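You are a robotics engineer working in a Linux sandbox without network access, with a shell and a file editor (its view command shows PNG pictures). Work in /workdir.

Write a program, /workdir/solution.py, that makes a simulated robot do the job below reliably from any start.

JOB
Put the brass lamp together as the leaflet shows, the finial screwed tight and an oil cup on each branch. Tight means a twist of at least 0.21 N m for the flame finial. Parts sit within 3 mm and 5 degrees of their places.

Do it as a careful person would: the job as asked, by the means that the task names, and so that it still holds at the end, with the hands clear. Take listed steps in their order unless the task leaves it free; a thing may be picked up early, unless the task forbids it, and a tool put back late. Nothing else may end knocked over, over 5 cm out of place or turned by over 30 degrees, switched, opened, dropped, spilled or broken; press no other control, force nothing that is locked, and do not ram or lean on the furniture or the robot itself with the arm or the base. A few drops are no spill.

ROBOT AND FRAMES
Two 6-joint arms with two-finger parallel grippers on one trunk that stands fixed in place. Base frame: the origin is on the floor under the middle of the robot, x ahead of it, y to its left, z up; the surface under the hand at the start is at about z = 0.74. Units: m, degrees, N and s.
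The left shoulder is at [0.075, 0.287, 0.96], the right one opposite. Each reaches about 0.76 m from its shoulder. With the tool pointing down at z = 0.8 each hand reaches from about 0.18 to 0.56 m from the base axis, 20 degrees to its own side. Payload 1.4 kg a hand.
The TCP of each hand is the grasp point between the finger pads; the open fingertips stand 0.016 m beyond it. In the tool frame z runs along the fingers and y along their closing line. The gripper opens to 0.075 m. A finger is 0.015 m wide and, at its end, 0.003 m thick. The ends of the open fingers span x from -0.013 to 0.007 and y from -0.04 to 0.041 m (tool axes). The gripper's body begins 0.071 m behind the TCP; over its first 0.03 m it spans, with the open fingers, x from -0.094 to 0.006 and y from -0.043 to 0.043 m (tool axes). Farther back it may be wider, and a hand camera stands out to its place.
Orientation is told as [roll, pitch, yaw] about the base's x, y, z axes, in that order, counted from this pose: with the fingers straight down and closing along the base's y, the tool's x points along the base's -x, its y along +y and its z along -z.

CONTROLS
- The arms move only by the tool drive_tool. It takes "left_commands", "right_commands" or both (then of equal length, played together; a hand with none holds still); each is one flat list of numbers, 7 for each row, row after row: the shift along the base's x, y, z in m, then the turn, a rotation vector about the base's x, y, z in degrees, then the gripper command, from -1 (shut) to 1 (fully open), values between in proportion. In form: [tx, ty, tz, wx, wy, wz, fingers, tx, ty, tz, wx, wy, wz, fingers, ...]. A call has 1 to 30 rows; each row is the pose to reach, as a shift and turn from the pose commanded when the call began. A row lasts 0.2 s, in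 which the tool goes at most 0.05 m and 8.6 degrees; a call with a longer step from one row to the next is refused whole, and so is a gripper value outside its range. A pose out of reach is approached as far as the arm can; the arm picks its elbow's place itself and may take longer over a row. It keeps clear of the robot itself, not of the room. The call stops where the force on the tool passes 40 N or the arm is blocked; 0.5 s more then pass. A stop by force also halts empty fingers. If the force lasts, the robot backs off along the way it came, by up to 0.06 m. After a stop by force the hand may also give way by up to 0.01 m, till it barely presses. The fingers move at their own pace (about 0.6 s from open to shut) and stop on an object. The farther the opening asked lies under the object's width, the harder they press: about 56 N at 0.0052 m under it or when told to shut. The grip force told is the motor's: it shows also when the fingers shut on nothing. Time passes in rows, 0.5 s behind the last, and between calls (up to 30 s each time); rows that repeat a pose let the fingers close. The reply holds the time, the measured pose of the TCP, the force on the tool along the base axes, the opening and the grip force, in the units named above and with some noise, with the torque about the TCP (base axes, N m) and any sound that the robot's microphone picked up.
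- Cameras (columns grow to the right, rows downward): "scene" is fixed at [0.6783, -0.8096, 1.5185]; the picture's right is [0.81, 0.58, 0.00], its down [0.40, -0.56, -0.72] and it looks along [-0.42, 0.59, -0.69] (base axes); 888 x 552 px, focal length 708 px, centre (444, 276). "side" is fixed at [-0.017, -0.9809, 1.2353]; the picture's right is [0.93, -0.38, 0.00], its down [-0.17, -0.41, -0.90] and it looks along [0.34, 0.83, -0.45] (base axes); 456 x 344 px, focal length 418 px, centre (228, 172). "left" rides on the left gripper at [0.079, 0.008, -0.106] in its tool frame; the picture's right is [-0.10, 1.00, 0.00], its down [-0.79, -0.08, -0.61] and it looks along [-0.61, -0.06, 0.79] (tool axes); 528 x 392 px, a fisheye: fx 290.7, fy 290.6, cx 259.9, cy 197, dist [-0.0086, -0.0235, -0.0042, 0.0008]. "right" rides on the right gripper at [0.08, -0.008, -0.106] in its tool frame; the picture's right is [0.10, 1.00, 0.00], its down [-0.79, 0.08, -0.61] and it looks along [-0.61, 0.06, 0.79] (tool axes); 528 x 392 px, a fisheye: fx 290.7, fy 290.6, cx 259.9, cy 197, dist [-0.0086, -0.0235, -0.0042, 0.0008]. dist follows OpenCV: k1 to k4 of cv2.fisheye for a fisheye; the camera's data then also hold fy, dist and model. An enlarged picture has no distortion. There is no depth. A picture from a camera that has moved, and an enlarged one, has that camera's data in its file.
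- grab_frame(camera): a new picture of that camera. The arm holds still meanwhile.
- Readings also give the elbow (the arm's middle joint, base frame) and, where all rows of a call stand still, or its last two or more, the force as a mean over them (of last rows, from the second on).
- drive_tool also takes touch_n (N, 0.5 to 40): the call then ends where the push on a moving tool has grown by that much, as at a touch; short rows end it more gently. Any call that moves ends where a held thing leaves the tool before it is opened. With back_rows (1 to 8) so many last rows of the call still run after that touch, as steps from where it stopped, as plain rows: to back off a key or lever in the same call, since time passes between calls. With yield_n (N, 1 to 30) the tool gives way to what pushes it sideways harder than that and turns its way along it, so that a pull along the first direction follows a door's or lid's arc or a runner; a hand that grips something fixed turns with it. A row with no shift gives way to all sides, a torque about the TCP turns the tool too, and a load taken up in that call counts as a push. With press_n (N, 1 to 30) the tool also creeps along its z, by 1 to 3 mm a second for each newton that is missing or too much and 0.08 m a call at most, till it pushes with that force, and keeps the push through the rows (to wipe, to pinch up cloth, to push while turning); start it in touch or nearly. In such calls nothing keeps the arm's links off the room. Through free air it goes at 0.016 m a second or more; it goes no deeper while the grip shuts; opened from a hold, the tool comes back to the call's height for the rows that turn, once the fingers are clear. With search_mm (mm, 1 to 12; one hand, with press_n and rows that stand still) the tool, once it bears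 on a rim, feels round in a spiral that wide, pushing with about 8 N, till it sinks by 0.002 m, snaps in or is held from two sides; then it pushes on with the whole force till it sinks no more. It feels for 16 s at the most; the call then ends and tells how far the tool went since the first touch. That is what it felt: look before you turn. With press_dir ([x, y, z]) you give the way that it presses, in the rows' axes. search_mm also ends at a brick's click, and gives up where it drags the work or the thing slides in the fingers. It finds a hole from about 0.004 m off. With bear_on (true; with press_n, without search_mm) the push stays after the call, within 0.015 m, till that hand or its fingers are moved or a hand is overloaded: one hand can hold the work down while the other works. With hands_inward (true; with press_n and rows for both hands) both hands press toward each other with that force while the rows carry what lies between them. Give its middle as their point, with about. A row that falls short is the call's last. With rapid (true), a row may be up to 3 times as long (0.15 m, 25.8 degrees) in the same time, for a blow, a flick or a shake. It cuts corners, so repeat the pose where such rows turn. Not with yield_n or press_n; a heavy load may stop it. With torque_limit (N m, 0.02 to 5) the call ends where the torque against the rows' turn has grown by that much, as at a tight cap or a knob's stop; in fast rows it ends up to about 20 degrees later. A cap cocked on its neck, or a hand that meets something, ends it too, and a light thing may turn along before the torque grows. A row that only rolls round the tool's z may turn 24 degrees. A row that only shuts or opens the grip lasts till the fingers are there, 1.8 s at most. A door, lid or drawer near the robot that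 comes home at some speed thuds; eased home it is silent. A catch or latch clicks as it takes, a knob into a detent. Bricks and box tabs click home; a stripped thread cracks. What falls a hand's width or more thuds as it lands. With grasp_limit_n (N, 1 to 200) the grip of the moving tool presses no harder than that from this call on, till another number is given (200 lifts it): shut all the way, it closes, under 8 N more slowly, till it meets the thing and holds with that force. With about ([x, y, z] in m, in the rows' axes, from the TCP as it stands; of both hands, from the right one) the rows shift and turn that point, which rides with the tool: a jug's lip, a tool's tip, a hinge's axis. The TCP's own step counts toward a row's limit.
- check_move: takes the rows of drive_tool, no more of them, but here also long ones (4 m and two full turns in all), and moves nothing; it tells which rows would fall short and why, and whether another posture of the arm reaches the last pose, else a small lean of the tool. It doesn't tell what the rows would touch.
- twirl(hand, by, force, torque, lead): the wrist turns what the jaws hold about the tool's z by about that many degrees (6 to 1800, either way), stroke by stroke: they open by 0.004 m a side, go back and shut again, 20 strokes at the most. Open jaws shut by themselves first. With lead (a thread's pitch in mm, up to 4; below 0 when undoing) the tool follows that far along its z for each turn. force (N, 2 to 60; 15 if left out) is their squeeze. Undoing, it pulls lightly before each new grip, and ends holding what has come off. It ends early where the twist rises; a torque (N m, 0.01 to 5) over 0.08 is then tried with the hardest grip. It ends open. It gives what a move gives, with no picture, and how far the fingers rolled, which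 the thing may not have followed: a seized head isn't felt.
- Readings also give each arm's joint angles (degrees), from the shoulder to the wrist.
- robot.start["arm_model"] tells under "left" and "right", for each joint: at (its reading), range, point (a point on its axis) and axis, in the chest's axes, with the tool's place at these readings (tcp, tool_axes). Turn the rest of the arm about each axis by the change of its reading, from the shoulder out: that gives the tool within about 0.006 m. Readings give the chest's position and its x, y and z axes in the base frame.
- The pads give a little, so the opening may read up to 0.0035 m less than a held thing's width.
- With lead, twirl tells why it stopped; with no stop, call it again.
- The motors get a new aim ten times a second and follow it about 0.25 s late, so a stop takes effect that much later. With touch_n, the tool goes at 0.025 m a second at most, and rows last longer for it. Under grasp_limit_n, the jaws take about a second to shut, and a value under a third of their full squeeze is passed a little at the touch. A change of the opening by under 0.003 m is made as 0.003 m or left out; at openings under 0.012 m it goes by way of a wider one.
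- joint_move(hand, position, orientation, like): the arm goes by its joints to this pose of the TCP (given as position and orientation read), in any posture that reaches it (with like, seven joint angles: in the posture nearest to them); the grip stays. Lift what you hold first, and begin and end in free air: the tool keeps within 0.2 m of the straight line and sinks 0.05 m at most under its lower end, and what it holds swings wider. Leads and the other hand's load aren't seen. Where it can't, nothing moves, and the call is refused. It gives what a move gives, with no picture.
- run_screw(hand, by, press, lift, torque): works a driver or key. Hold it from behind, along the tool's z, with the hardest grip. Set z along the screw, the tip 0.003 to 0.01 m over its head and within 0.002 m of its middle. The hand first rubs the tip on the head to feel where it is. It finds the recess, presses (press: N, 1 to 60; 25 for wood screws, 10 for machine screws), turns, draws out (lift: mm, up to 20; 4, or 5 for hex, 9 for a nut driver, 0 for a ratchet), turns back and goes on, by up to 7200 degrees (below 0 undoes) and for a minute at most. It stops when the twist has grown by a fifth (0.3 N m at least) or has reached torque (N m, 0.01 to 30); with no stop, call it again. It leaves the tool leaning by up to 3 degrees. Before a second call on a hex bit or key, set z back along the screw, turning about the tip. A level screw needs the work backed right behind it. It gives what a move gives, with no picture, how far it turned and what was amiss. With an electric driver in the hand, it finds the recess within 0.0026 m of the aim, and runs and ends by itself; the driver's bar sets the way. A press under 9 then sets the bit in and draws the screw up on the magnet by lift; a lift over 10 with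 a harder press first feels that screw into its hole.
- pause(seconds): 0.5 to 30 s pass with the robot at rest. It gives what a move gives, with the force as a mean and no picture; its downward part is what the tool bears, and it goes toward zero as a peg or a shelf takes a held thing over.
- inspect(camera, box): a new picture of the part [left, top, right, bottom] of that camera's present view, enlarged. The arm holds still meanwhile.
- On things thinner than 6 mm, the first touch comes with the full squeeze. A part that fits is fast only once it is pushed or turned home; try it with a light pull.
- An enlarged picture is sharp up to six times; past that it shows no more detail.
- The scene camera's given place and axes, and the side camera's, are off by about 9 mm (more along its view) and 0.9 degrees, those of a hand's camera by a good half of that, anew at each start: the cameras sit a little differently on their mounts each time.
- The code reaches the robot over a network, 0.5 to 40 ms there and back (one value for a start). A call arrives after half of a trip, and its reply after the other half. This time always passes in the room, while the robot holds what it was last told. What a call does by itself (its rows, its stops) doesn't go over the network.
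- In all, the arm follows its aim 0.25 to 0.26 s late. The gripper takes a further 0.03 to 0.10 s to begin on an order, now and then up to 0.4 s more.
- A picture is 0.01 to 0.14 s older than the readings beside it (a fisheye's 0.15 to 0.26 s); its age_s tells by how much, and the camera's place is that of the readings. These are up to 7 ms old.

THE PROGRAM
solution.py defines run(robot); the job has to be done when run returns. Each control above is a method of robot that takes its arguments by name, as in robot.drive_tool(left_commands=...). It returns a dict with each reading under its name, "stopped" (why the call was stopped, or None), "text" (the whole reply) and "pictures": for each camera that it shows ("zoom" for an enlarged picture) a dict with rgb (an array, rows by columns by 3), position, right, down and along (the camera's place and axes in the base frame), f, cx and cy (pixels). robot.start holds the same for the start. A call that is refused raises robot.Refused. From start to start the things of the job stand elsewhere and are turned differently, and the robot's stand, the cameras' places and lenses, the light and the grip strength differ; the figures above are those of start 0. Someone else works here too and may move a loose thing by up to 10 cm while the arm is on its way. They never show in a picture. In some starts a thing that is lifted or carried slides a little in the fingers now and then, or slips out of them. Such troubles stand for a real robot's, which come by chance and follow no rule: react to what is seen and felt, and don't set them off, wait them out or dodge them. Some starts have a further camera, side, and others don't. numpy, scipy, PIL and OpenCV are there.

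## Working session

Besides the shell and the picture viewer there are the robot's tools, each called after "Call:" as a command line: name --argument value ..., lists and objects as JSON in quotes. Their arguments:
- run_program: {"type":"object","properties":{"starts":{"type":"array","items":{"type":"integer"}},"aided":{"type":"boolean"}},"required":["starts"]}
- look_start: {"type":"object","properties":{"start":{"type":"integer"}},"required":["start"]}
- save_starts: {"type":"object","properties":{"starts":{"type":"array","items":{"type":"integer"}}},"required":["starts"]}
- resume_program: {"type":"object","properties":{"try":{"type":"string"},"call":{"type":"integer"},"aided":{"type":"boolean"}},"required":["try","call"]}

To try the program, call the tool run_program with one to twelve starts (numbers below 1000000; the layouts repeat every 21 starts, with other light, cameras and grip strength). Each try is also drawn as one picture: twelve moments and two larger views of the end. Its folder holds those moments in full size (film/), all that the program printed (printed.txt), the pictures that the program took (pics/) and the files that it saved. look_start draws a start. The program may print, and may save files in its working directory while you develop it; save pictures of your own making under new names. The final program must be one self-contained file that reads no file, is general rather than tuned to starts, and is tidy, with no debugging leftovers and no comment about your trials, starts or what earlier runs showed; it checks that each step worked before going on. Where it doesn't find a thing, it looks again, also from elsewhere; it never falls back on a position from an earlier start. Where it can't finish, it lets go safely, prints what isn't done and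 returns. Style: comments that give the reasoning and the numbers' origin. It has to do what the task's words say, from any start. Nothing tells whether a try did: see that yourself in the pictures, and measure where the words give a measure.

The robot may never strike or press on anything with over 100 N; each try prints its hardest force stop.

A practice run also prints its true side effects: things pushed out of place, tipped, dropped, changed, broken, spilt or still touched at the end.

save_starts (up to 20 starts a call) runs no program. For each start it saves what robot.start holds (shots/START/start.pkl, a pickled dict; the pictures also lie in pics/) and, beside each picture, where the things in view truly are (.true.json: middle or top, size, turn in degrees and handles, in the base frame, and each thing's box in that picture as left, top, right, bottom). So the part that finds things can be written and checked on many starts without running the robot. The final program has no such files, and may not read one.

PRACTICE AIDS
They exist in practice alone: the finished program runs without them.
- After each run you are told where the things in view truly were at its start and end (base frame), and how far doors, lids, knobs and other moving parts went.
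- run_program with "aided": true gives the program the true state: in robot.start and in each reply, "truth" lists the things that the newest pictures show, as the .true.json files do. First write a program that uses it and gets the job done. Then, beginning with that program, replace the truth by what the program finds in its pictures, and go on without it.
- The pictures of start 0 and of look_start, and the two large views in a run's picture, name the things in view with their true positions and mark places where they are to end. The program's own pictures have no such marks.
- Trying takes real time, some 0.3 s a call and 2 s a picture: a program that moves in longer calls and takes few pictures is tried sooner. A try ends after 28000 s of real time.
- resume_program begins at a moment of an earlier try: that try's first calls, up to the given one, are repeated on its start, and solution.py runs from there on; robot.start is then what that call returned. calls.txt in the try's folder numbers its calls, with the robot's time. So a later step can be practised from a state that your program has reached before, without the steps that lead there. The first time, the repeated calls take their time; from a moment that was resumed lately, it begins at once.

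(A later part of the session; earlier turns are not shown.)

```bash
cd /workdir; wc -l src/*.py; cat src/finding.py
```

```text
   295 src/arm.py
    46 src/arm0.py
    95 src/belief.py
   242 src/bench.py
    45 src/dev.py
    38 src/dims.py
   192 src/edges.py
    66 src/exp.py
   419 src/finding.py
   251 src/fit.py
    90 src/grips.py
   292 src/job.py
   155 src/kin.py
    17 src/main.py
    80 src/models.py
   528 src/moves.py
   121 src/plan.py
   192 src/shapes.py
   143 src/space.py
   224 src/turns.py
    51 src/view.py
  3582 total
from moves import *


# --- Finding things ------------------------------------------------------------------------------------------

AREA = np.array([[0.15, -0.85], [0.9, 0.85]])       # the part of the table that is searched
PLACES = np.array([(x, y, TABLE) for x in np.arange(0.26, 0.58, 0.015) for y in np.arange(-0.54, 0.55, 0.015)])  # in easy reach
LANDMARKS = ('foot', 'dish', 'bowl')
BAND = 0.004        # m: the strip round an outline that tells what a thing stands against


def on_level(view, px, height=0.0):
    """Where the rays of the pixels come down to that height over the table."""
    C = view.camera.T
    d = view.rays(px) @ C[:3, :3].T
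    return C[:3, 3] + d * ((TABLE + height - C[2, 3]) / np.minimum(d[..., 2], -0.05))[..., None]


def pixels(view, points):
    return view.project(apply(inv(view.camera.T), points))


def tints(rgb):
    """How brassy, how red and how light a colour is, as logarithms, so that light and cast only shift them."""
    return np.stack([brassiness(rgb), np.log((rgb[..., 0] + 5) / (rgb[..., 1] + 5)), np.log(rgb[..., 1] + 5)])


class Chart:
    """What a picture shows where, going by its colours against those of the table."""

    def __init__(self, bench, view, table=None):
        self.bench, self.view, self.back = bench, view, inv(view.camera.T)
        colours = tints(view.level(0))
        if table is None:
            X = np.array([(x, y, TABLE) for x in np.arange(0.33, 0.65, 0.01) for y in np.arange(-0.6, 0.6, 0.01)])
            found = np.array([self.at(c, X[~bench.screen(view.camera)(view.camera.T[:3, 3], X)]) for c in colours])
            table = np.median(np.c_[found[:, found[2] > 3], [0.08, 0.3, 4]], axis=1)
        self.table = table
        yellow, red, light = colours - table[:, None, None]
        # Measured against the table: brass is 0.6 yellower, the block 0.15 yellower and as much less red.
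        self.brass, self.white, self.dark = yellow > 0.3, (light > 0.55) & (yellow < 0.2), np.clip(-light - 0.3, 0, 1)
        self.wood = np.clip(np.minimum(2 * yellow, yellow - red), -0.1, 0.3) * ~self.brass * ~self.white
        self.bare, self.paper = (np.abs(yellow) < 0.2) & (np.abs(red) < 0.13) & (np.abs(light) < 0.5), None

    def at(self, image, points):
        return sample(image, self.view.project(apply(self.back, points)))

    def open(self, step, margin=0.0025):
        """The pixels whose rays reach the table clear of the arms and of all things found, tried at every step-th."""
        view = self.view
        X = on_level(view, np.stack(np.meshgrid(np.arange(0, view.w, step), np.arange(0, view.h, step)), -1) + step // 2)
        free = ((X[..., :2] > AREA[0]) & (X[..., :2] < AREA[1])).all(-1)
        hidden = self.bench.screen(view.camera, self.bench.loose('block')[0], margin=margin)
        free[free] = np.concatenate([~hidden(view.camera.T[:3, 3], part) for part in np.array_split(X[free], 16)])
        return np.repeat(np.repeat(free, step, 0), step, 1)[:view.h, :view.w]

    def remainder(self):
        """Blank out all that is accounted for. Unlike the floor, the leaflet is white with brass printed on it."""
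        free, self.back = self.open(4, 0.003), inv(self.view.camera.T)
        self.white, self.wood, self.dark = self.white * free, self.wood * free, self.dark * free
        ink = self.brass & free & (cv2.blur(self.white.astype(np.float32), (15, 15)) > 0.4)
        self.paper = self.white * np.minimum(cv2.blur(ink.astype(np.float32), (71, 71)) / 0.02, 1)
        self.paper -= 0.7 * (free & ~self.white & ~self.brass)
        return self


def stencils(kind):
    """Groups of points on and round the block or the leaflet, each with the colour it should or should not have."""
    def patch(xs, ys, z):
        return np.array([(x, y, z) for x in xs for y in ys]) / 1000

    if kind == 'block':     # its four holes stand in a row, 45 mm apart
        across, along, holes = np.linspace(-36, 36, 4), np.linspace(-84, 84, 7), np.linspace(-67.5, 67.5, 4)
        rim = [patch(*side, 9) for s in (1, -1) for side in (([64 * s], along), (across, [110 * s]))]
        return [(patch(across, along, 18), 'wood', 4), (np.vstack(rim), 'wood', -3),
                (patch([-30, -25], np.r_[holes - 2, holes + 2], 18), 'dark', 1), (patch([-27], [-45, 0, 45], 18), 'dark', -1)]
    lean, along, up = turn([0, 1, 0], 30), np.linspace(-200, 200, 11), (20, 45, 70)
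    return [(np.vstack([patch([0], along, z) for z in (12, 70, 140)]) @ lean.T, 'paper', 2),
            (patch([0], along, 10) @ lean.T, 'paper', 0.7), (patch([-6, -16], along, 0), 'white', -0.7),
            *((np.vstack([patch([0], [204 * s], z) for z in up]) @ lean.T, 'paper', 0.25) for s in (1, -1)),
            *((np.vstack([patch([0], [218 * s], z) for z in up]) @ lean.T, 'white', -0.15) for s in (1, -1))]


def find_fixture(thing, charts, nearest):
    """Try the block or the leaflet at all places beyond an x and at all turns, then ever more finely."""
    places = np.array([(x, y, TABLE) for x in np.arange(nearest, 0.9, 0.02) for y in np.arange(-0.6, 0.6, 0.02)])
    poses = pose(turn(UP, np.arange(-180, 180, 15.0) / (1 if thing.kind == 'block' else 6))[:, None], places).reshape(-1, 4, 4)
    draw = np.random.default_rng(0)
    for scatter in (0.01, 0.007, 0.004, 0.002, 0.001, 0):
        score = sum(weight * np.concatenate([chart.at(getattr(chart, colour), apply(part, points)).mean(1)
                                             for part in np.array_split(poses, 10)])
                    for chart in charts for points, colour, weight in stencils(thing.kind))
        poses = np.repeat(poses[np.argsort(-score)[:250]], 30, 0)
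        yaws = draw.normal(0, 400 * scatter, len(poses))
        poses = poses @ pose(turn(UP, yaws), draw.normal(0, scatter, (len(poses), 3)) * [1, 1, 0])
    log('fixture', thing.kind, score.max(), poses[0][:3, 3] * 100, heading(poses[0][:3, 0]))  # DEV
    if score.max() > 1:     # about what one clear view gives
        thing.frame.put(poses[0], resting(0.005, 2))
        thing.lost = False


def settle_on(bench, view, guesses, need):
    """Fit each guess (thing, pose, doubt, bonus) and keep the best, if it is good enough."""
    best, before = (need, None), [(thing, thing.T) for thing, *_ in guesses]
    for thing, T, cov, bonus in guesses:
        if thing.refuted is not None and norm((T - thing.refuted)[:3, 3]) < 0.015 and angle(T[2, :3], thing.refuted[2, :3]) < 15:
            bonus -= 0.08
        thing.frame.put(T, cov)
        # The guess is made from this very picture, so the camera's own doubt matters only for the table's place.
        table = bench.belief.spread(thing.frame, view.camera, T[:3, 3])
        trace = Trace(view, view.camera.T, thing.shape, T, table, bench.screen(view.camera, thing))
        if trace.refine((0.005, 0.003)) > need - 0.25:
            trace.refine((0.002, 0.001))
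        if trace.worth + bonus > best[0] - 0.12:
            trace = trace.polished()
        if trace.share > 0.45 and trace.worth + bonus > best[0]:
            best = trace.worth + bonus, thing, trace, cov
        log('      guess', thing.kind, T[2, :3], heading(T[:3, 0]), bonus, trace.worth, trace.share)  # DEV
    for thing, T in before:
        thing.frame.put(T, resting(0.01, 10))
    if best[1]:
        _, thing, trace, cov = best
        show(trace, thing.kind + '!', 0)  # DEV
        thing.frame.put(trace.guess, cov + resting(0.1, 0))
        bench.accept(trace, thing.frame)
        thing.lost, thing.fitting = False, None
        DEV.found(bench, thing, view)  # DEV
    return bool(best[1])


def identify(bench, chart, at):
    """Tell which lost part makes the brass round a point of an enlarged picture, by its outline, and place it."""
    view, found = chart.view, []
    scale = norm(at - view.camera.T[:3, 3]) / view.f / 0.0012        # shrunk to 1.2 mm a pixel
    signed = (2 * chart.brass - 1).astype(np.float32) * chart.open(6)
    image = cv2.resize(signed, None, fx=scale, fy=scale, interpolation=cv2.INTER_AREA)
    pad, middle = 70, pixels(view, at)
    image, band = np.pad(image, pad), np.ones((2 * int(BAND / 0.0012) + 1,) * 2, np.uint8)
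    for kind in {thing.kind for thing in bench.lost()}:
        thing = min((t for t in bench.lost() if t.kind == kind), key=lambda t: norm(t.centre - at))
        shape, mine = thing.shape, []
        for rest in RESTS[kind] + FALLEN.get(kind, []) * thing.seen:
            period = 360 if abs(rest[0][2]) < 1 or kind in LYING else SYMMETRY.get(kind, 1)
            for R in turn(UP, np.arange(0, period, 6.0 if period == 72 else 12.0)):
                T = laid(kind, rest, R, at)
                if kind in TWO_ENDED and T[0, 2] > 0.01:    # the near end counts as the top: the hand comes from there
                    continue
                height = apply(T, shape.centre)[2] - TABLE
                px = pixels(view, apply(laid(kind, rest, R, on_level(view, middle, height)), shape.pts)) * scale
                corner = px.min(0) - len(band)
                px = ((px - corner) * 16).astype(np.int32)
                inside = np.zeros(px.max(0)[::-1] // 16 + len(band), np.uint8)
                for hull in shape.hulls:
                    cv2.fillConvexPoly(inside, cv2.convexHull(px[hull]), 1, cv2.LINE_8, 4)
                around = cv2.dilate(inside, band) - inside
                if all(np.less(inside.shape, image.shape)):
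                    kernel = (inside / inside.sum() - 0.6 * around / around.sum()).astype(np.float32)
                    _, score, _, place = cv2.minMaxLoc(cv2.matchTemplate(image, kernel, cv2.TM_CCORR))
                    place = on_level(view, middle + (np.array(place) - pad - corner) / scale, height)
                    loose = rest != UPRIGHT
                    cov = resting(0.003, 6 * (period > 1)) + doubt(0.0015, 5) * loose
                    # A part's underside has fewer marks to miss than its top, so it has to fit clearly better.
                    mine.append((thing, laid(kind, rest, R, place), cov, 0.3 * (score - 1.5) - 0.05 * (rest not in RESTS[kind])))
        found += sorted(mine, key=lambda guess: -guess[3])[:8]
    found = sorted(found, key=lambda guess: -guess[3])[:16]
    return settle_on(bench, view, [guess for guess in found if guess[3] > max(found[0][3] - 0.1, -0.22)], 0.62)


def review(bench, chart):
    """Give up as lost any loose part that should show in the picture and does not."""
    view = chart.view
    for thing in bench.things:
        if not (thing.lost or thing.fitted or thing.kind in FIXTURES or thing.frame.parent):
            X = thing.skin()[::10]
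            X = X[chart.at(view.rgb.max(2), X) > 0]
            X = X[~bench.screen(view.camera, thing, margin=0.004)(view.camera.T[:3, 3], X)]
            thing.lost = len(X) > 0.06 * len(thing.skin()) and chart.at(chart.brass, X).mean() < 0.3
            if thing.lost: log('MISSING', thing.kind, view.name, thing.centre * 100)  # DEV


def anchor(bench, camera):
    """Correct a camera's pose by a few things that are known; false if it stays too unsure to go by.

    While it is unsure, only things that are too large to be mistaken will do."""
    def sure(thing):
        return np.trace(bench.belief.spread(thing.frame, bench.cameras[camera], thing.centre)[:3, :3]) < 0.012 ** 2

    known = sorted((t for t in bench.things if not t.lost and t.kind not in FIXTURES), key=lambda t: -t.shape.radius)
    if not any(thing.kind in LANDMARKS for thing in known):
        for thing in known:
            thing.lost = True
        return True
    marks = 0
    for thing in known:
        if marks < 4 and (thing.kind in LANDMARKS or sure(thing)):
            marks += bool(glance(bench, camera, thing, 0.7))
    log('SURVEY', camera, marks)  # DEV
    return marks > 0 or sure(known[0])


def survey(bench, camera):
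    """Look for all lost parts in one camera's view. Gives its chart in a list, if it could be used."""
    if not anchor(bench, camera):
        return []
    view = bench.snap(camera)
    chart = Chart(bench, view)
    review(bench, chart)
    left = chart.brass & chart.open(3)
    for _ in range(30):
        count, labels, stats, middles = cv2.connectedComponentsWithStats(left.astype(np.uint8))
        at = on_level(view, middles, 0.012)
        size = norm(at - view.camera.T[:3, 3]) / view.f
        area = stats[:, 4] * size ** 2 * (np.arange(count) > 0)
        k = area.argmax()
        if area[k] < 0.00015 or not bench.lost():
            break
        blob = labels == k
        around = (cv2.dilate(blob.astype(np.uint8), np.ones((9, 9))) > 0) & ~blob
        # Brass with white all round it is printed on the leaflet, or lies beyond the table.
        zoom = chart.white[around].mean() < 0.5 and bench.snap(camera, at[k], norm(stats[k, 2:4]) * size[k] / 2 + 0.012)
        log('   blob', at[k] * 100, area[k] * 1e6, bool(zoom))  # DEV
        if zoom and DEV.dump: DEV.keep(bench, zoom, chart.table, at[k])  # DEV
        if zoom and identify(bench, Chart(bench, zoom, chart.table), at[k]):
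            x, y = np.nonzero(left.T)
            left[y, x] = ~bench.screen(view.camera, bench.loose('block')[0], margin=0.0025)(
                view.camera.T[:3, 3], on_level(view, np.column_stack([x, y])))
        else:
            left &= ~blob
            bench.glints += [at[k]] * bool(zoom)
    DEV.keep(bench, view)  # DEV
    return [chart]


def edge_maps(bench, view, scale):
    """In the shrunk picture, how well each place suits an edge of each kind in each of 16 directions.

    The edges of known things count for nothing. The rest are spread by two pixels, to allow for a rough pose."""
    image = cv2.resize(view.level(0), None, fx=scale, fy=scale, interpolation=cv2.INTER_AREA)
    outer = np.array([cv2.warpAffine(image, np.array([[1, 0, -x], [0, 1, -y]]), image.shape[1::-1],
                                     borderMode=cv2.BORDER_REPLICATE) for x, y, _ in circle(1, 0, 16)])
    inner, known = np.roll(outer, 8, 0), np.zeros(image.shape[:2], np.uint8)
    for trace in [bench.trace(view, thing) for thing in bench.things if not thing.lost and thing.kind in ('foot', *ORDER)]:
        trace.POINTS = 400
        if trace.draw():
            known[tuple((trace.px * scale).astype(int).T[::-1])] = 1
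    power = ((outer - inner) ** 2).sum(-1)
    keen = power / (power + 4 * np.roll(power, 4, 0) + 4) * (1 - cv2.dilate(known, np.ones((3, 3))))
    return np.array([[sum(cv2.dilate(score, np.ones((n, n))) for n in (1, 3, 5)) / 3
                      for score in edge_score(inner, outer, outer - inner, kind) * keen]
                     for kind in (BRASS, HOLE, CREASE)], np.float32)


def tumbled_poses(bench, view, thing, at):
    """The poses within 0.03 m of a point whose edges lie best on the picture's, of all turns 12 degrees apart."""
    C, reach, pad, rolls, found = view.camera.T, 26, 80, np.arange(0, 360, 12.0), []
    P, shape, period = apply(inv(C), at), thing.shape, SYMMETRY.get(thing.kind, 360 * (thing.kind in LYING))
    scale = norm(P) / view.f / 0.0012
    maps = np.pad(edge_maps(bench, view, scale), [(0, 0), (0, 0), (pad, pad), (pad, pad)])
    windows = np.lib.stride_tricks.sliding_window_view(maps, (2 * reach + 1,) * 2, (2, 3))[..., ::2, ::2]
    for tilt in range(6, 180, 12):
        for azimuth in np.linspace(0, period, int(period * np.sin(np.radians(tilt)) / 12) + 2)[1:]:
            R = turn(P, rolls) @ toward(UP, P) @ turn([0, 1, 0], tilt) @ turn(UP, azimuth)
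            T = pose(R, P - R @ shape.centre)
            X, _, normal, kind = shape.contour(view, T[0], 50)
            corners = np.rint(view.project(apply(T, X)) * scale).astype(int) + pad - reach
            ways = np.rint((heading(normal) + rolls[:, None]) / 22.5).astype(int) % 16
            for seen, way, (x, y) in zip(T, ways, np.clip(corners, 0, np.array(windows.shape[3:1:-1]) - 1).swapaxes(1, 2)):
                _, score, _, place = cv2.minMaxLoc(windows[kind, way, y, x].mean(0))
                found.append((score, seen, (2 * np.array(place) - reach) / scale))
    best = []
    for score, seen, by in sorted(found, key=lambda match: -match[0])[:300]:
        ray = view.rays(view.project(P) + by)
        R = C[:3, :3] @ toward(P, ray) @ seen[:3, :3]
        T = pose(R, C[:3, 3] + C[:3, :3] @ ray * norm(P) - R @ shape.centre)
        if all(norm(apply(T, shape.pts[::20]) - apply(other, shape.pts[::20])).mean() > 0.007 for other in best):
            best.append(T)
    return best[:30]


def fits_in(bench, thing, T):
    """Whether there is room for the part in this pose: not in the table, nor where another thing is."""
    X, others = apply(T, thing.shape.skin()), np.vstack([t.skin() for t in bench.things if not t.lost])
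    return X[:, 2].min() > TABLE - 0.004 and (cKDTree(others).query(X[::5])[0] < 0.0015).mean() < 0.15


def hunt(bench, thing, at):
    """Look for a part near a point in any pose, as it may lean on something. It has to fit from two sides."""
    arm, leads, sights = min(bench.arms, key=lambda arm: norm(SHOULDER[arm.side] - at)), [], []
    park(bench, bench.other(arm))
    while len(sights) < 2 + 2 * bool(leads):
        thing.frame.put(pose(p=at - thing.shape.centre), doubt(0.01, 10))
        face(bench, arm, at, whole(thing), unlike=sights)
        sights.append(unit(at - arm.camera.T[:3, 3]))
        view = anchor(bench, arm.side) and bench.snap(arm.side, at, thing.shape.radius + 0.035)
        if not view:
            continue
        DEV.keep(bench, view, 'hunt', bench.things.index(thing), at)  # DEV
        hidden, best = bench.screen(view.camera, thing), (1.45, None)
        for worth, T, cov in leads:
            trace = Trace(view, view.camera.T, thing.shape, T, cov, hidden).search()
            log('      lead', worth, trace.worth, trace.share, fits_in(bench, thing, trace.T), apply(trace.T, thing.shape.centre) * 100, trace.T[2, :3])  # DEV
            if trace.share > 0.4 and trace.worth > 0.62 and worth + trace.worth > best[0] and fits_in(bench, thing, trace.T):
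                best = worth + trace.worth, trace
        if best[1]:
            show(best[1], thing.kind + '!!', 0)  # DEV
            thing.frame.put(best[1].guess, best[1].cov)
            bench.accept(best[1], thing.frame)
            thing.lost, thing.fitting, thing.propped = False, None, True
            log('HUNTED', thing.kind, best[0], len(sights), thing.centre * 100)  # DEV
            return
        fits = []
        for T in tumbled_poses(bench, view, thing, at):
            ray = unit(apply(T, thing.shape.centre) - view.camera.T[:3, 3])
            cov = doubt(0.004, 10) + np.outer(*[np.r_[0.02 * ray, 0, 0, 0]] * 2)
            trace = Trace(view, view.camera.T, thing.shape, T, cov, hidden)
            if trace.refine((0.005, 0.003, 0.002, 0.001)) > 0.5 and trace.share > 0.4:
                fits.append(trace.polished())
        leads += [(fit.worth, fit.T, np.linalg.inv(np.linalg.inv(fit.cov) + fit.A) * 4 + doubt(0.0015, 1.5))
                  for fit in sorted(fits, key=lambda fit: -fit.worth)[:6] if fit.worth > 0.62]
        log('   hunt', thing.kind, at * 100, sights[-1], np.array(sorted(-fit.worth for fit in fits)[:6]) * -100)  # DEV


def hiding_places(bench, last):
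    """Where a part may have come to lie that was last at that place: at unexplained brass, or on a wide part."""
    places = list(bench.glints)
    for kind, radius, height in (('foot', 0.058, 0.03), ('dish', 0.032, 0.02), ('bowl', 0.03, 0.022)):
        places += list(apply((bench.fitted(kind) + bench.loose(kind))[0].T, circle(radius, height, 6)))
    places = np.array(places)
    shown = (norm(places[:, None] - places[:len(bench.glints)]) < 0.025).sum(1)
    cost = norm((places - last)[:, :2]) / 0.05 - 2 * np.log1p(shown)
    for _ in range(6):
        k = cost.argmin()
        if cost[k] < 4:
            near = norm(places - places[k]) < 0.025
            yield places[near].mean(0) + 0.006 * UP
            cost[near] = np.inf


# Poses of the left hand from which its camera overlooks the table: x, y, azimuth and tilt. They are
# 0.28 m over the table, so 0.06 m over the rod, and at the right they are mirrored.
LOOKOUTS = [(0.32, 0.13, -20, 15), (0.31, 0.45, 30, 12), (0.46, 0.2, 0, 22), (0.45, 0.47, 15, 20), (0.24, 0.25, -50, 12)]


def look_from(bench, arm, x, y, azimuth, tilt):
    s = -MIRROR[arm.side]
    try:
        park(bench, bench.other(arm))
        arm.grip(0.075)
        travel(bench, arm, pose(tilted(azimuth * s, tilt), [x, y * s, 1.02]))
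    except Trouble:     # wherever the hand has got to, it sees something
        arm.relax()
    return survey(bench, arm.side)


def find_all(bench):
    """Find whatever part is lost: in the scene camera's view, then from ever more places with the hands'."""
    for thing in bench.lost():
        if thing.fitting:       # it was last on its way to the lamp, and may have got there
            thing.fitting.confirm(thorough=True)
    strays, bench.glints = {thing: thing.centre for thing in bench.lost() if thing.seen}, []
    if bench.lost():
        for arm in bench.arms:
            park(bench, arm)
        survey(bench, 'scene')
    for thing in strays:
        if not thing.lost:      # from far off, a part that has tumbled may pass for upright
            arm = bench.nearest(thing)
            face(bench, arm, thing.centre, whole(thing))
            thing.lost = True
            survey(bench, arm.side)
    arms = sorted(bench.arms, key=lambda arm: sum(norm(SHOULDER[arm.side] - thing.centre) for thing in bench.lost()))
    for place in LOOKOUTS:
        for arm in arms:
            if bench.lost():
                look_from(bench, arm, *place)
            if bench.lost():
                survey(bench, 'scene')
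    for thing, last in strays.items():
        for at in hiding_places(bench, last):
            if thing.lost:
                with suppress(Trouble):
                    hunt(bench, thing, at)
        if thing.lost:
            thing.frame.put(pose(p=last), doubt(0.01, 10))
    if bench.lost():
        raise Missing('not found: ' + ', '.join(thing.kind for thing in bench.lost()))


def firm_ground(bench, charts):
    """The edges of a stretch that is surely table: between the parts and the patches that show its bare colour."""
    bare = np.any([chart.at(chart.bare, PLACES[:, None] + circle(0.025, 0, 12)).all(1) for chart in charts], 0)
    parts = [thing.centre for thing in bench.things if thing.kind not in FIXTURES]
    return ConvexHull(np.vstack([*parts, PLACES[bare]])[:, :2]).equations


def get_ready(bench):
    """Raise the hands, calibrate their cameras, and find all things. Till then the hands keep above the rod."""
    kinds = ['foot', *ORDER, *FIXTURES]
    bench.things = [Thing(bench, kind, pose(p=[0.45, 0, 0]), resting(0.1, 0)) for kind in kinds]
    for arm in bench.arms:
        lean = turn(np.cross(arm.T[:3, 3] - SHOULDER[arm.side], UP), 15)
        arm.follow([pose(lean @ arm.T[:3, :3], [*arm.T[:2, 3], 1.02])])
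    bench.clutter = np.array([(x, y, TABLE + ROD) for x in np.arange(0.2, 0.8, 0.02) for y in np.arange(-0.7, 0.7, 0.02)])
    for arm in bench.arms:
        park(bench, arm)
    for arm in bench.arms:
        bench.calibrate(arm)
    survey(bench, 'scene')
    charts = [chart.remainder() for arm in bench.arms for chart in look_from(bench, arm, *LOOKOUTS[0])]
    park(bench, bench.arms[1])
    charts += [chart.remainder() for chart in survey(bench, 'scene')]
    find_all(bench)
    foot, = bench.loose('foot')
    find_fixture(bench.loose('block')[0], charts, 0.25)
    find_fixture(bench.loose('leaflet')[0], charts, foot.T[0, 3] + 0.08)     # it stands behind the work
    foot.fitted, bench.clutter = True, np.zeros((0, 3))
    for thing in bench.things:
        thing.seen = True
    bench.ground = firm_ground(bench, charts)
```

```bash
cd /workdir; cat src/job.py; cat src/exp.py; cat src/dev.py; cat src/main.py
```

```text
from turns import *
from finding import *


# --- The job -------------------------------------------------------------------------------------------------

YAWS = turn(UP, np.arange(0, 360, 15.0))
SOCKETS = pose(turn(UP, np.arange(0, 360, 90.0))) @ pose(p=[0.0185, 0, 0.018])
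PIN = [0.06, 0, 0.0217]     # where a cup sits on its branch
TRIES = 12      # at one step, counting those that only make it possible


def seats_for(bench, kind):
    """The free places on the lamp for a part of this kind."""
    taken = bench.fitted(kind)
    if kind == 'branch':
        places = [T for T in SOCKETS if all(norm(T[:2, 3] - other.frame.local[:2, 3]) > 0.01 for other in taken)]
        return Seats(kind, bench.fitted('ring') * len(places), places)
    if kind == 'cup':
        free = [branch for branch in bench.fitted('branch') if all(cup.frame.parent is not branch.frame for cup in taken)]
        return Seats(kind, [branch for branch in free for _ in YAWS], np.tile(pose(YAWS, PIN), (len(free), 1, 1)))
    return Seats(kind, bench.fitted('foot') * len(YAWS), pose(YAWS, [0, 0, LEVELS[kind]]))


def lamp_to_be(bench, kind):
    """Points of the lamp as it will stand when a part of this kind is due, its branches turned any way."""
    clouds = [np.zeros((0, 3))]
    for earlier in dict.fromkeys(ORDER[:ORDER.index(kind) + (kind in PEGS)]):
        places = pose(p=[0, 0, LEVELS.get(earlier, LEVELS['ring'])])
        if earlier in PEGS:
            places = places @ pose(YAWS) @ SOCKETS[0] @ pose(p=np.multiply(PIN, earlier == 'cup'))
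        clouds.append(apply(bench.fitted('foot')[0].T @ places, SHAPE[earlier].skin()[::8]).reshape(-1, 3))
    return np.vstack(clouds)


@contextmanager
def supposing(bench, points=np.zeros((0, 3)), ring=0.0):
    """Plan as if these points were in the way, too, and the ring were turned by so many degrees."""
    frame = bench.fitted('ring')[0].frame if ring else bench.fitted('foot')[0].frame
    before = bench.clutter, frame.local
    bench.clutter, frame.local = np.vstack([bench.clutter, points]), frame.local @ pose(turn(UP, ring))
    try:
        yield
    finally:
        bench.clutter, frame.local = before


def free_spots(bench, thing, count=10):
    """So many free places on the table near the arms, each with the thing turned and laid in all ways."""
    foot = bench.fitted('foot')[0].T[:3, 3]
    others = np.vstack([bench.clutter] + [t.skin() for t in bench.things if t is not thing])
    room = cKDTree(others[:, :2]).query(PLACES[:, :2])[0] - thing.shape.radius
    margin = -(PLACES[:, :2] @ bench.ground[:, :2].T + bench.ground[:, 2]).max(1) - thing.shape.radius / 2
    far = norm((PLACES[:, None] - np.array(list(SHOULDER.values())))[..., :2])
    cost = (np.exp(-room / 0.02) * 3 + 50 * (room < 0.012) + np.exp(-margin / 0.01) + np.exp((0.15 - norm(PLACES - foot)) / 0.02)
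            + np.exp((far.min(1) - 0.52) / 0.04) + np.exp((0.27 - far.min(1)) / 0.03))
    chosen = []
    for k in range(count):
        handy = (far.max(1) - 0.58, far[:, 0] - 0.5, far[:, 1] - 0.5)[k % 3]     # for both arms, or for one
        chosen.append(PLACES[np.argmin(cost + np.minimum(np.exp(handy / 0.03), 4))])
        cost = cost + 9 * (norm(PLACES - chosen[-1]) < 0.06)
    rests = RESTS[thing.kind][:PUT_WAYS.get(thing.kind, 1)]
    if thing.upset:
        rests = [(up, ON_EDGE[thing.kind]) for up in circle(1, 0, 5)]
    return np.vstack([laid(thing.kind, rest, YAWS[::2], place) for place in chosen for rest in rests])


def shift_part(bench, thing, seats, direct=np.inf):
    """Move a part on the table to where it is better to take for the seats; false if nothing is gained."""
    spots = free_spots(bench, thing, 4 if seats and direct < np.inf else 10)
    onward, upset = np.zeros(len(spots)), thing.upset
    if seats and not upset:
        alike = 12 if thing.kind in ROUND else 1
        onward = np.repeat([Way(bench, thing, seats, T, FAIR + 2, 120).cost for T in spots[::alike]], alike)
    way = Way(bench, thing, Spots(spots, 2 * onward, drop=0.002))
    log('RELAY', thing.kind, direct, onward.min(), way.cost, way.arm and (way.arm.side, onward[way.seat]))  # DEV
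    if not way.arm or onward[way.seat] > direct - 0.8:
        return False
    take(bench, way.arm, thing, way.grip)
    put_down(bench, way.arm, spots, 2 * onward)
    thing.failures.pop()
    thing.lost |= upset     # from its edge it may roll or tip
    return True


def take_stock(bench):
    """Find what is lost. A part that has fallen onto something is laid on the bare table, out of its way."""
    find_all(bench)
    for thing in bench.things:
        if thing.propped:
            thing.propped = False
            shift_part(bench, thing, None)
    find_all(bench)


def neighbours(bench, thing):
    """The loose parts that may be in the hand's way at this one, the nearest first."""
    def apart(other):
        return norm(other.centre - thing.centre) - other.shape.radius

    return sorted((t for t in bench.things if t.kind in ORDER and not t.fitted and t is not thing and apart(t) < 0.13), key=apart)


def effort(bench, thing, ignore=()):
    return Way(bench, thing, Spots(thing.T[None], ignore=ignore)).cost


def ease(bench, thing):
    """Make a part easier to take: clear a neighbour away if that is what it needs, else rake it nearer."""
    others = neighbours(bench, thing)
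    crowded = effort(bench, thing, others) < min(effort(bench, thing) - 0.5, FAIR + 1)
    stroke = () if crowded else best_rake(bench, thing)
    if stroke:
        return rake(bench, thing, *stroke)
    worst_first = sorted(others, key=lambda t: round(min(effort(bench, thing, [t]), 9)))
    if not any(shift_part(bench, other, None) for other in worst_first):
        raise Trouble(f'the {thing.kind} is out of reach')


def fetch(bench, thing):
    """Bring a part nearer if it would be hard to take once the lamp has grown."""
    for _ in range(8):
        try:
            take_stock(bench)
            with supposing(bench, lamp_to_be(bench, thing.kind)):
                cost = effort(bench, thing, neighbours(bench, thing))
            log('fetch', thing.kind, cost)  # DEV
            if cost < FAIR + 1:
                return
            DEV.save(bench)  # DEV
            if not shift_part(bench, thing, None):
                ease(bench, thing)
        except (Trouble, ValueError, IndexError) as trouble:    # an odd picture or pose can upset the geometry, too
            log('TROUBLE', trouble, '' if isinstance(trouble, Trouble) else __import__('traceback').format_exc())  # DEV
            recover(bench)
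            if isinstance(trouble, Missing):
                return


def ring_turns(bench):
    """Turns of the ring to think of, the smallest first. It is led by a branch, so it needs one."""
    return sorted(range(-160, 181, 20), key=abs) if 0 < len(bench.fitted('branch')) < 4 else [0]


def advance(bench, kind):
    """Take one step toward fitting a part of this kind: fit it, or make that possible."""
    seats, best = seats_for(bench, kind), (np.inf, None, None, 0)
    for degrees in ring_turns(bench):
        toll = 0.5 * bool(degrees) + abs(degrees) / 250
        with supposing(bench, ring=degrees):
            for thing in bench.loose(kind):
                way = Way(bench, thing, seats, limit=best[0] - toll)
                best = (way.cost + toll, thing, way, degrees) if way.arm else best
        if best[0] < toll + 1.6:
            break
    thing, way, degrees = best[1:]
    log('PLAN', kind, best[0], way and (way.arm.side, way.grip, way.seat), degrees)  # DEV
    if way is None or way.cost > FAIR:
        anywhere = seats
        if len(ring_turns(bench)) > 1:
            anywhere = Seats(kind, bench.fitted('ring') * 12, pose(YAWS[::2]) @ SOCKETS[0], ignore=bench.fitted(kind))
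        for other in sorted(bench.loose(kind), key=lambda t: t is not thing):
            if shift_part(bench, other, anywhere, way.cost if way else np.inf):
                return
    if way is None:
        return ease(bench, min(bench.loose(kind), key=lambda t: effort(bench, t, neighbours(bench, t))))
    if degrees:
        return turn_ring(bench, degrees)
    take(bench, way.arm, thing, way.grip)
    try:
        fitting = Fitting(bench, way.arm, seats)
    except Trouble:     # it sits in the fingers otherwise than planned
        return put_down(bench, way.arm, free_spots(bench, thing))
    fitting.run()


def aim_branches(bench):
    """Turn the ring so that all four pins are in reach, as it will not turn once the finial is tight."""
    grips, costs = Grips.of('cup'), []
    plain = np.flatnonzero((grips.cost < 0.3) & (grips.T[:, 2, 2] < -0.65) & (grips.T[:, 2, 0] < 0.3))
    turns = range(-45, 45, 10)
    for degrees in (0, *turns):
        with supposing(bench, lamp_top(bench), degrees):
            spaces, worst = [Space(bench, arm, other=False) for arm in bench.arms], 0
            for branch in bench.fitted('branch'):
                seats, cost = Seats('cup', [branch] * 6, pose(YAWS[:6], PIN)), 9
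                T, pads = seats.poses @ grips.T[plain, None], grips.pad[plain]
                for space in spaces:
                    cost = cheapest(seats.bound(space.arm, T, pads[:, None]),
                                    lambda i, j: seats.surcharge(space, T[i, j], pads[i], 0.047), cost)[0]
                worst = max(worst, cost)
        costs.append(worst + 0.4 * bool(degrees))
        if costs[0] < 0.8:
            break
    log('AIM', np.array(costs))  # DEV
    bench.aimed = True
    turn_ring(bench, (0, *turns)[np.argmin(costs)])


def lamp_top(bench):
    foot = bench.fitted('foot')[0].T
    return np.vstack([apply(foot @ pose(p=[0, 0, LEVELS[kind]]), SHAPE[kind].skin()) for kind in ('bowl', 'bead', 'finial')])


def recover(bench):
    """After a mishap: put down what is held, note what has slipped, and get the hands into the open."""
    for arm in sorted(bench.arms, key=lambda arm: arm.held is None):
        for attempt in range(3):
            with suppress(Trouble):
                arm.relax()
                if arm.holds() and lift_off(bench, arm):
                    put_down(bench, arm, free_spots(bench, arm.held))
                stuck = arm.holds()
                if arm.held:
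                    abandon(arm)
                if stuck or attempt or Space(bench, arm).clearance(arm.q, arm.width) < 0.01:
                    let_go(bench, arm, 0.004)
                park(bench, arm)
                break


def follow_lamp(bench):
    """After a mishap, make sure of where the lamp stands: it is loose, and may have been pushed or turned."""
    foot, = bench.fitted('foot')
    for arm in bench.arms:
        arm.mistrust(0.003)
    foot.frame.loosen(resting(0.004, 0))
    for camera in ('scene', *SIDES):
        if camera in SIDES:
            face(bench, bench.arms[SIDES.index(camera)], foot.centre, whole(foot))
        if sight_lamp(bench, camera):
            break
    for ring in bench.fitted('ring'):
        ring.frame.loosen(resting(0, 5))
        compare(bench, whole(ring, *bench.fitted('branch')), [camera])


def check_lamp(bench):
    """Look the finished lamp over, with the hands clear. A cup that has come off is put on again."""
    for arm in bench.arms:
        park(bench, arm)
    for cup in bench.fitted('cup'):
        for thing in (cup, cup.fitting.holder):
            thing.frame.loosen(doubt(0.0007, 1.5))
        cup.lost = not witnessed(bench, cup, cup.fitting.holder)
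        if cup.lost or not cup.fitting.seated():
            cup.fitted = False
            cup.frame.put(cup.T, doubt(0.002, 2))
            raise Trouble('a cup is not on its seat')
    for arm in bench.arms:
        park(bench, arm)
    bench.checked = True


def steps_left(bench):
    """What is still to do, in the leaflet's order: the name of each step, and how to get on with it."""
    steps = []
    for n, kind in enumerate(ORDER):
        if kind == 'bowl' and not bench.aimed:
            steps.append(('turning the branches into reach', aim_branches))
        if len(bench.fitted(kind)) <= ORDER[:n].count(kind):
            steps.append((f'fitting a {kind}', partial(advance, kind=kind)))
        if kind == 'finial' and not bench.tight:
            steps.append(('tightening the finial', lambda bench: Spanner(bench).run()))
    return steps + [('looking the lamp over', check_lamp)] * (not bench.checked)


def assemble(bench):
    """Work through the steps, putting things right after each mishap, as long as there is headway."""
    for thing in bench.things:
        if bench.fitted('dish'): break  # DEV
        if thing.kind in ORDER:
            fetch(bench, thing)
    tries = Counter()
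    while steps_left(bench):
        left, (name, _) = len(steps_left(bench)), steps_left(bench)[0]
        tries[left] += 1
        if tries[left] > TRIES:
            return
        try:
            DEV.save(bench)  # DEV
            if tries[left] > 1:
                follow_lamp(bench)
            watch_lamp(bench)
            review(bench, Chart(bench, bench.snap('scene')))
            take_stock(bench)
            steps_left(bench)[0][1](bench)
        except (Trouble, ValueError, IndexError) as trouble:    # an odd picture or pose can upset the geometry, too
            log('TROUBLE', trouble, '' if isinstance(trouble, Trouble) else __import__('traceback').format_exc())  # DEV
            print(f'Mishap in {name}: {trouble}.')
            tries[left] += TRIES // 3 * isinstance(trouble, Missing)
            recover(bench)
from main import *
import main, sys,os,pickle; sys.path.insert(0,'/workdir/tools')
from sim0 import true_pose, KEY
DEV.on=True
def alltruth(robot):
    seen={}; pics={}
    for c in ('scene','side','left','right'):
        try: r=robot.grab_frame(camera=c)
        except robot.Refused: continue
        pics.update(r['pictures'])
        for t in r.get('truth',[]): seen[tuple(t['centre'])]=t
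    return list(seen.values()),dict(robot.start,pictures=pics)
def compare_truth(b,thing,truth):
    L=[true_pose(t) for t in truth]
    if not L or thing.kind in FIXTURES: return 'at %s %.0f'%(thing.T[:3,3]*100,heading(thing.T[:3,0]))
    k,T=min(L,key=lambda x:norm(apply(x[1],SHAPE[x[0]].centre)-thing.centre))
    per=1 if k in ROUND else SYMMETRY.get(k,360)
    d=(thing.centre-apply(T,SHAPE[k].centre))*1000; yaw=wrapped(heading(thing.T[:3,0])-heading(T[:3,0]),per)
    return '%s d %s yaw %.0f up %s true %s'%('ok' if k==thing.kind and norm(d)<30 else 'WRONG '+k,d,yaw,thing.T[2,:3],T[2,:3])
def found(b,thing,view): log('FOUND',thing.kind,view.name,compare_truth(b,thing,b.robot.last.get('truth',[])))
DEV.found=found
def keep(b,view,*more):
    if not DEV.dump: return
    import gzip
    r=b.robot; b.robot=None; L=b.lenses; b.lenses=None; lens=[a.lens for a in b.arms]; lv=view.levels; view.levels=[]; rgb=view.rgb; view.rgb=cv2.imencode('.png',rgb)[1]
    for a in b.arms: a.lens=None
    for t in b.things: t.shape=t.shapes=None
    os.makedirs('keep',exist_ok=True); pickle.dump((b,view,r.last.get('truth',[]))+more,open('keep/%s%04d.pkl'%('z' if more else 'o',DEV.calls),'wb'))
    b.robot=r; b.lenses=L; view.levels=lv; view.rgb=rgb; reshape(b)
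    for a,l in zip(b.arms,lens): a.lens=l
def reshape(b):
    b.glints=getattr(b,'glints',[]); b.twist=getattr(b,'twist',0.0)
    for t in b.things: t.propped=getattr(t,'propped',False)
    for a in b.arms: a.working=0.0; a.nudge(0); a.home=home_for(a.side,b.cameras['scene'].T[:3,3])
    for t in b.things: t.shape=SHAPE[t.kind]; t.shapes=[t.shape,SHAPE['rod']] if t.kind=='foot' else [t.shape]
def unkeep(f):
    out=pickle.load(open(f,'rb')); reshape(out[0]); out[1].rgb=cv2.imdecode(out[1].rgb,1); return out
DEV.keep=keep
def setup(robot):
    b=Bench(Counted(robot)); get_ready(b); return b
def audit(b):
    seen={}
    for c in b.cameras:
        for t in b.robot.grab_frame(camera=c).get('truth',[]): seen[tuple(t['centre'])]=t
    for t in b.things: log('AUDIT',t.kind,'LOST' if t.lost else compare_truth(b,t,list(seen.values())))
def save(b,*more):
    r=b.robot; b.robot=None
    pickle.dump((b,)+more,open('ckpt_%d.pkl'%DEV.calls,'wb')); b.robot=r; log('CKPT')
def load(robot,run,call):
    import glob
    out=pickle.load(open(glob.glob('/workdir/runs/%s*/ckpt_%d.pkl'%(run,call))[0],'rb')); b=out[0]
    b.robot=Counted(robot); DEV.calls=call
    reshape(b)
    return out if len(out)>1 else b
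def tell(b,*names):
    r=b.robot.grab_frame(camera='scene')
    for t in r.get('truth',[]):
        if KEY[t['name']] in names: log('TRUE',{k:v for k,v in t.items() if k not in('size','box','handles')})
DEV.save=save
def guarded(f):
    def run(robot):
        import traceback
        try: f(robot)
        except Exception: log('CRASH',traceback.format_exc()[-900:]); print('crash')
        import resource; log('END',time.process_time(),time.time()-DEV.t0,resource.getrusage(0).ru_maxrss>>10)
    return run
import os, time, cv2, numpy as np
np.set_printoptions(precision=1, suppress=True, linewidth=170)
class DEV:
    f = None; cap = 1e9; n = 0; calls = 0; on = True; t0 = time.time(); pics = True; dump = False
def log(*a):
    if not DEV.on: return
    if DEV.f is None: DEV.f = open('log.txt', 'w')
    print('%4d' % DEV.calls, *[round(float(x), 2) if isinstance(x, (float, np.floating)) else x for x in a], file=DEV.f, flush=True)
def show(t, name, need):
    if not DEV.on: return
    DEV.n += 1
    d = (t.T[:3, 3] - t.guess[:3, 3]) * 1000
    log('   fit#%d %s %s q %.2f sur %.0f share %.2f' % (DEV.n, getattr(t.view, 'name', ''), name, t.quality, t.surprise, t.share), d, '' if t.worth >= need else 'REJECTED')
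    if DEV.dump==2 and t.view.dist is None and name!='jaws' and t.scale>2500:
        import pickle; os.makedirs('dump',exist_ok=True); v=t.view
        pickle.dump(dict(name=name,png=cv2.imencode('.png',v.rgb)[1],f=v.f,c=v.c,C=t.camera,T=t.T,q=t.quality,cam=v.name,solids=getattr(t.hidden,'solids',None)),open('dump/%04d.pkl'%DEV.n,'wb'))
    if not DEV.pics or not hasattr(t, 'px') or not len(t.px): return
    import copy
    t = copy.copy(t)
    if not t.draw(): return
    t.probe(4); t.match(0)
    c = (t.px.min(0) + t.px.max(0)) / 2; h = np.ptp(t.px, axis=0).max() * .7 + 8; s = 300 / (2 * h)
    im = cv2.warpAffine(t.view.rgb[:, :, ::-1].copy(), np.array([[s, 0, 150 - c[0] * s], [0, s, 150 - c[1] * s]]), (300, 300))
    for p, g, f in zip(t.px, t.gap, t.found):
        ok = f > 0.15 and abs(g) < 1 + 1.6 * t.sigma
        cv2.circle(im, tuple(np.rint(((p - c) * s + 150) * 16).astype(int)), 16, (0, 255, 0) if ok else (255, 0, 255), -1, cv2.LINE_AA, 4)
    os.makedirs('fits', exist_ok=True); cv2.imwrite('fits/%04d.jpg' % DEV.n, im, [cv2.IMWRITE_JPEG_QUALITY, 85])
def bend(arm, behind, way, n):
    if DEV.on and os.path.exists('log.txt'):
        with open('bend.txt', 'a') as f: print(DEV.calls, arm.side, arm.held.kind if arm.holds() else 'none', n, *np.round(np.r_[arm.q, behind, way, arm.droop(arm.q)], 3), file=f)
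DEV.bend = bend
from contextlib import contextmanager
@contextmanager
def suppress(E):
    try: yield
    except E as e: log('trouble passed over:', e)
class Counted:
    def __init__(self, robot): self.robot = robot; self.start = robot.start; self.Refused = robot.Refused; self.truth = robot.start.get('truth')
    def __getattr__(self, name):
        def call(**kw):
            if DEV.calls > DEV.cap: DEV.cap = 1e9; raise TimeoutError('call cap')
            r = getattr(self.robot, name)(**kw); DEV.calls += 1; self.last = r
            if 'ound' in r.get('text', ''): log('SOUND', [l for l in r['text'].split('\n') if 'ound' in l])
            return r
        return call
from job import *


def run(robot):
    bench = Bench(robot)
    DEV.bench = bench  # DEV
    try:
        get_ready(bench)
        assemble(bench)
    except Trouble as trouble:
        print(f'Cannot go on: {trouble}.')
    left = [name for name, _ in steps_left(bench)]
    if left:
        recover(bench)
        print(f'Not done: {", ".join(left)}.')
    else:
        print(f'The lamp is together, and its finial is tight at {bench.twist:.2f} N m.')
```

Call:
run_program --starts '[4,7,12,13]' --aided true

```text
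start 4: the program ran to its end; ended at 362 s after 399 calls; force stops 0; side effects: none; picture: runs/044_start4/film.png
truly, at the start (base frame, m): lamp foot middle [0.485, 0.042, 0.849], turned -89.0 degrees; drip dish middle [0.575, 0.21, 0.75], turned -90.0 degrees; stout lamp stem middle [0.47, 0.204, 0.76], turned -175.0 degrees; branch ring middle [0.66, 0.374, 0.749], turned 115.0 degrees; slim lamp stem middle [0.411, 0.316, 0.765], turned -130.0 degrees; star oil bowl middle [0.492, 0.448, 0.753], turned 81.0 degrees; lamp bead middle [0.414, 0.267, 0.747], turned 5.0 degrees; lamp branch middle [0.417, -0.278, 0.748], turned 111.0 degrees; small oil cup middle [0.404, 0.164, 0.754], turned 85.0 degrees; lamp branch middle [0.63, -0.128, 0.767], turned -126.0 degrees; small oil cup middle [0.45, -0.137, 0.754], turned -101.0 degrees; lamp branch middle [0.39, -0.108, 0.748], turned -125.0 degrees; small oil cup middle [0.542, -0.36, 0.754], turned 14.0 degrees; lamp branch middle [0.724, -0.007, 0.748], turned -59.0 degrees; small oil cup middle [0.455, -0.425, 0.754], turned -8.0 degrees; flame finial middle [0.692, 0.201, 0.749], turned 95.0 degrees
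truly, at the end (base frame, m):

start 7: the program ran to its end; ended at 346 s after 431 calls; force stops 0; side effects: none; picture: runs/044_start7/film.png
truly, at the start (base frame, m): lamp foot middle [0.451, 0.046, 0.849], turned -90.0 degrees; drip dish middle [0.547, 0.211, 0.75], turned 8.0 degrees; stout lamp stem middle [0.428, 0.201, 0.76], turned -97.0 degrees; branch ring middle [0.357, 0.25, 0.749], turned -97.0 degrees; slim lamp stem middle [0.375, 0.427, 0.765], turned 56.0 degrees; star oil bowl middle [0.513, 0.491, 0.753], turned 155.0 degrees; lamp bead middle [0.429, 0.378, 0.747], turned -85.0 degrees; lamp branch middle [0.348, 0.174, 0.748], turned -3.0 degrees; small oil cup middle [0.582, 0.074, 0.754], turned 126.0 degrees; lamp branch middle [0.317, -0.197, 0.748], turned -96.0 degrees; small oil cup middle [0.403, -0.185, 0.754], turned -36.0 degrees; lamp branch middle [0.725, -0.071, 0.748], turned -168.0 degrees; small oil cup middle [0.322, -0.015, 0.754], turned 161.0 degrees; lamp branch middle [0.407, -0.289, 0.748], turned 101.0 degrees; small oil cup middle [0.681, -0.191, 0.754], turned 90.0 degrees; flame finial middle [0.531, 0.363, 0.749], turned 166.0 degrees
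truly, at the end (base frame, m): lamp foot middle [0.451, 0.046, 0.849], turned -90.0 degrees; drip dish middle [0.533, 0.24, 0.75], turned 41.0 degrees; stout lamp stem middle [0.428, 0.201, 0.76], turned -97.0 degrees; branch ring middle [0.357, 0.25, 0.749], turned -97.0 degrees; slim lamp stem middle [0.375, 0.427, 0.765], turned 56.0 degrees; star oil bowl middle [0.386, -0.099, 0.753], turned 24.0 degrees; lamp bead middle [0.426, 0.495, 0.747], turned 144.0 degrees; lamp branch middle [0.348, 0.174, 0.748], turned -3.0 degrees; small oil cup middle [0.582, 0.074, 0.754], turned 126.0 degrees; lamp branch middle [0.317, -0.197, 0.748], turned -96.0 degrees; small oil cup middle [0.403, -0.185, 0.754], turned -36.0 degrees; lamp branch middle [0.725, -0.071, 0.748], turned -168.0 degrees; small oil cup middle [0.322, -0.015, 0.754], turned 161.0 degrees; lamp branch middle [0.407, -0.289, 0.748], turned 101.0 degrees; small oil cup middle [0.681, -0.191, 0.754], turned 90.0 degrees; flame finial middle [0.531, 0.363, 0.749], turned 166.0 degrees

start 12: the program ran to its end; ended at 174 s after 210 calls; force stops 0; side effects: none; picture: runs/044_start12/film.png
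truly, at the start (base frame, m): lamp foot middle [0.451, 0.013, 0.849], turned -91.0 degrees; drip dish middle [0.527, 0.181, 0.75], turned -2.0 degrees; stout lamp stem middle [0.433, 0.241, 0.76], turned 62.0 degrees; branch ring middle [0.403, 0.144, 0.749], turned -151.0 degrees; slim lamp stem middle [0.376, 0.219, 0.765], turned -78.0 degrees; star oil bowl middle [0.583, 0.401, 0.753], turned -151.0 degrees; lamp bead middle [0.353, 0.286, 0.747], turned 30.0 degrees; lamp branch middle [0.418, -0.121, 0.766], turned 62.0 degrees; small oil cup middle [0.335, -0.151, 0.754], turned 148.0 degrees; lamp branch middle [0.315, 0.089, 0.748], turned 97.0 degrees; small oil cup middle [0.367, -0.44, 0.754], turned 89.0 degrees; lamp branch middle [0.596, 0.021, 0.748], turned 22.0 degrees; small oil cup middle [0.442, -0.373, 0.754], turned 56.0 degrees; lamp branch middle [0.669, -0.161, 0.748], turned -150.0 degrees; small oil cup middle [0.36, -0.271, 0.754], turned -66.0 degrees; flame finial middle [0.641, 0.22, 0.749], turned 174.0 degrees
truly, at the end (base frame, m): lamp foot middle [0.451, 0.013, 0.849], turned -91.0 degrees; drip dish middle [0.529, 0.179, 0.75], turned -5.0 degrees; stout lamp stem middle [0.449, 0.233, 0.757], turned 96.0 degrees; branch ring middle [0.403, 0.144, 0.749], turned -151.0 degrees; slim lamp stem middle [0.376, 0.219, 0.765], turned -78.0 degrees; star oil bowl middle [0.583, 0.401, 0.753], turned -151.0 degrees; lamp bead middle [0.353, 0.286, 0.747], turned 30.0 degrees; lamp branch middle [0.418, -0.121, 0.766], turned 62.0 degrees; small oil cup middle [0.335, -0.151, 0.754], turned 148.0 degrees; lamp branch middle [0.315, 0.089, 0.748], turned 97.0 degrees; small oil cup middle [0.331, -0.014, 0.756], turned -130.0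 degrees; lamp branch middle [0.596, 0.021, 0.748], turned 22.0 degrees; small oil cup middle [0.458, 0.15, 0.756], turned 78.0 degrees; lamp branch middle [0.669, -0.161, 0.748], turned -150.0 degrees; small oil cup middle [0.36, -0.271, 0.754], turned -66.0 degrees; flame finial middle [0.641, 0.22, 0.749], turned 174.0 degrees

start 13: the program ran to its end; ended at 263 s after 318 calls; force stops 0; side effects: none; picture: runs/044_start13/film.png
truly, at the start (base frame, m): lamp foot middle [0.489, -0.042, 0.849], turned -91.0 degrees; drip dish middle [0.449, 0.285, 0.75], turned -72.0 degrees; stout lamp stem middle [0.362, -0.056, 0.76], turned -71.0 degrees; branch ring middle [0.659, -0.023, 0.749], turned 86.0 degrees; slim lamp stem middle [0.534, 0.105, 0.765], turned 35.0 degrees; star oil bowl middle [0.625, 0.283, 0.753], turned -37.0 degrees; lamp bead middle [0.386, 0.154, 0.747], turned 90.0 degrees; lamp branch middle [0.499, -0.413, 0.748], turned -11.0 degrees; small oil cup middle [0.599, 0.128, 0.754], turned -16.0 degrees; lamp branch middle [0.619, -0.26, 0.766], turned -136.0 degrees; small oil cup middle [0.433, -0.325, 0.754], turned -58.0 degrees; lamp branch middle [0.671, -0.426, 0.748], turned 151.0 degrees; small oil cup middle [0.38, -0.21, 0.754], turned 20.0 degrees; lamp branch middle [0.444, -0.192, 0.753], turned 79.0 degrees; small oil cup middle [0.528, -0.512, 0.754], turned -57.0 degrees; flame finial middle [0.419, 0.086, 0.749], turned -33.0 degrees
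truly, at the end (base frame, m): lamp foot middle [0.489, -0.042, 0.849], turned -91.0 degrees; drip dish middle [0.449, 0.285, 0.75], turned -72.0 degrees; stout lamp stem middle [0.362, -0.056, 0.76], turned -71.0 degrees; branch ring middle [0.659, -0.023, 0.749], turned 86.0 degrees; slim lamp stem middle [0.534, 0.105, 0.765], turned 35.0 degrees; star oil bowl middle [0.413, -0.502, 0.753], turned -78.0 degrees; lamp bead middle [0.475, -0.167, 0.747], turned 93.0 degrees; lamp branch middle [0.499, -0.413, 0.748], turned -11.0 degrees; small oil cup middle [0.599, 0.128, 0.754], turned -16.0 degrees; lamp branch middle [0.619, -0.26, 0.766], turned -136.0 degrees; small oil cup middle [0.433, -0.325, 0.754], turned -58.0 degrees; lamp branch middle [0.462, 0.034, 0.751], turned -157.0 degrees; small oil cup middle [0.38, -0.21, 0.754], turned 20.0 degrees; lamp branch middle [0.444, -0.192, 0.753], turned 79.0 degrees; small oil cup middle [0.528, -0.512, 0.754], turned -57.0 degrees; flame finial middle [0.419, 0.086, 0.749], turned -33.0 degrees
```

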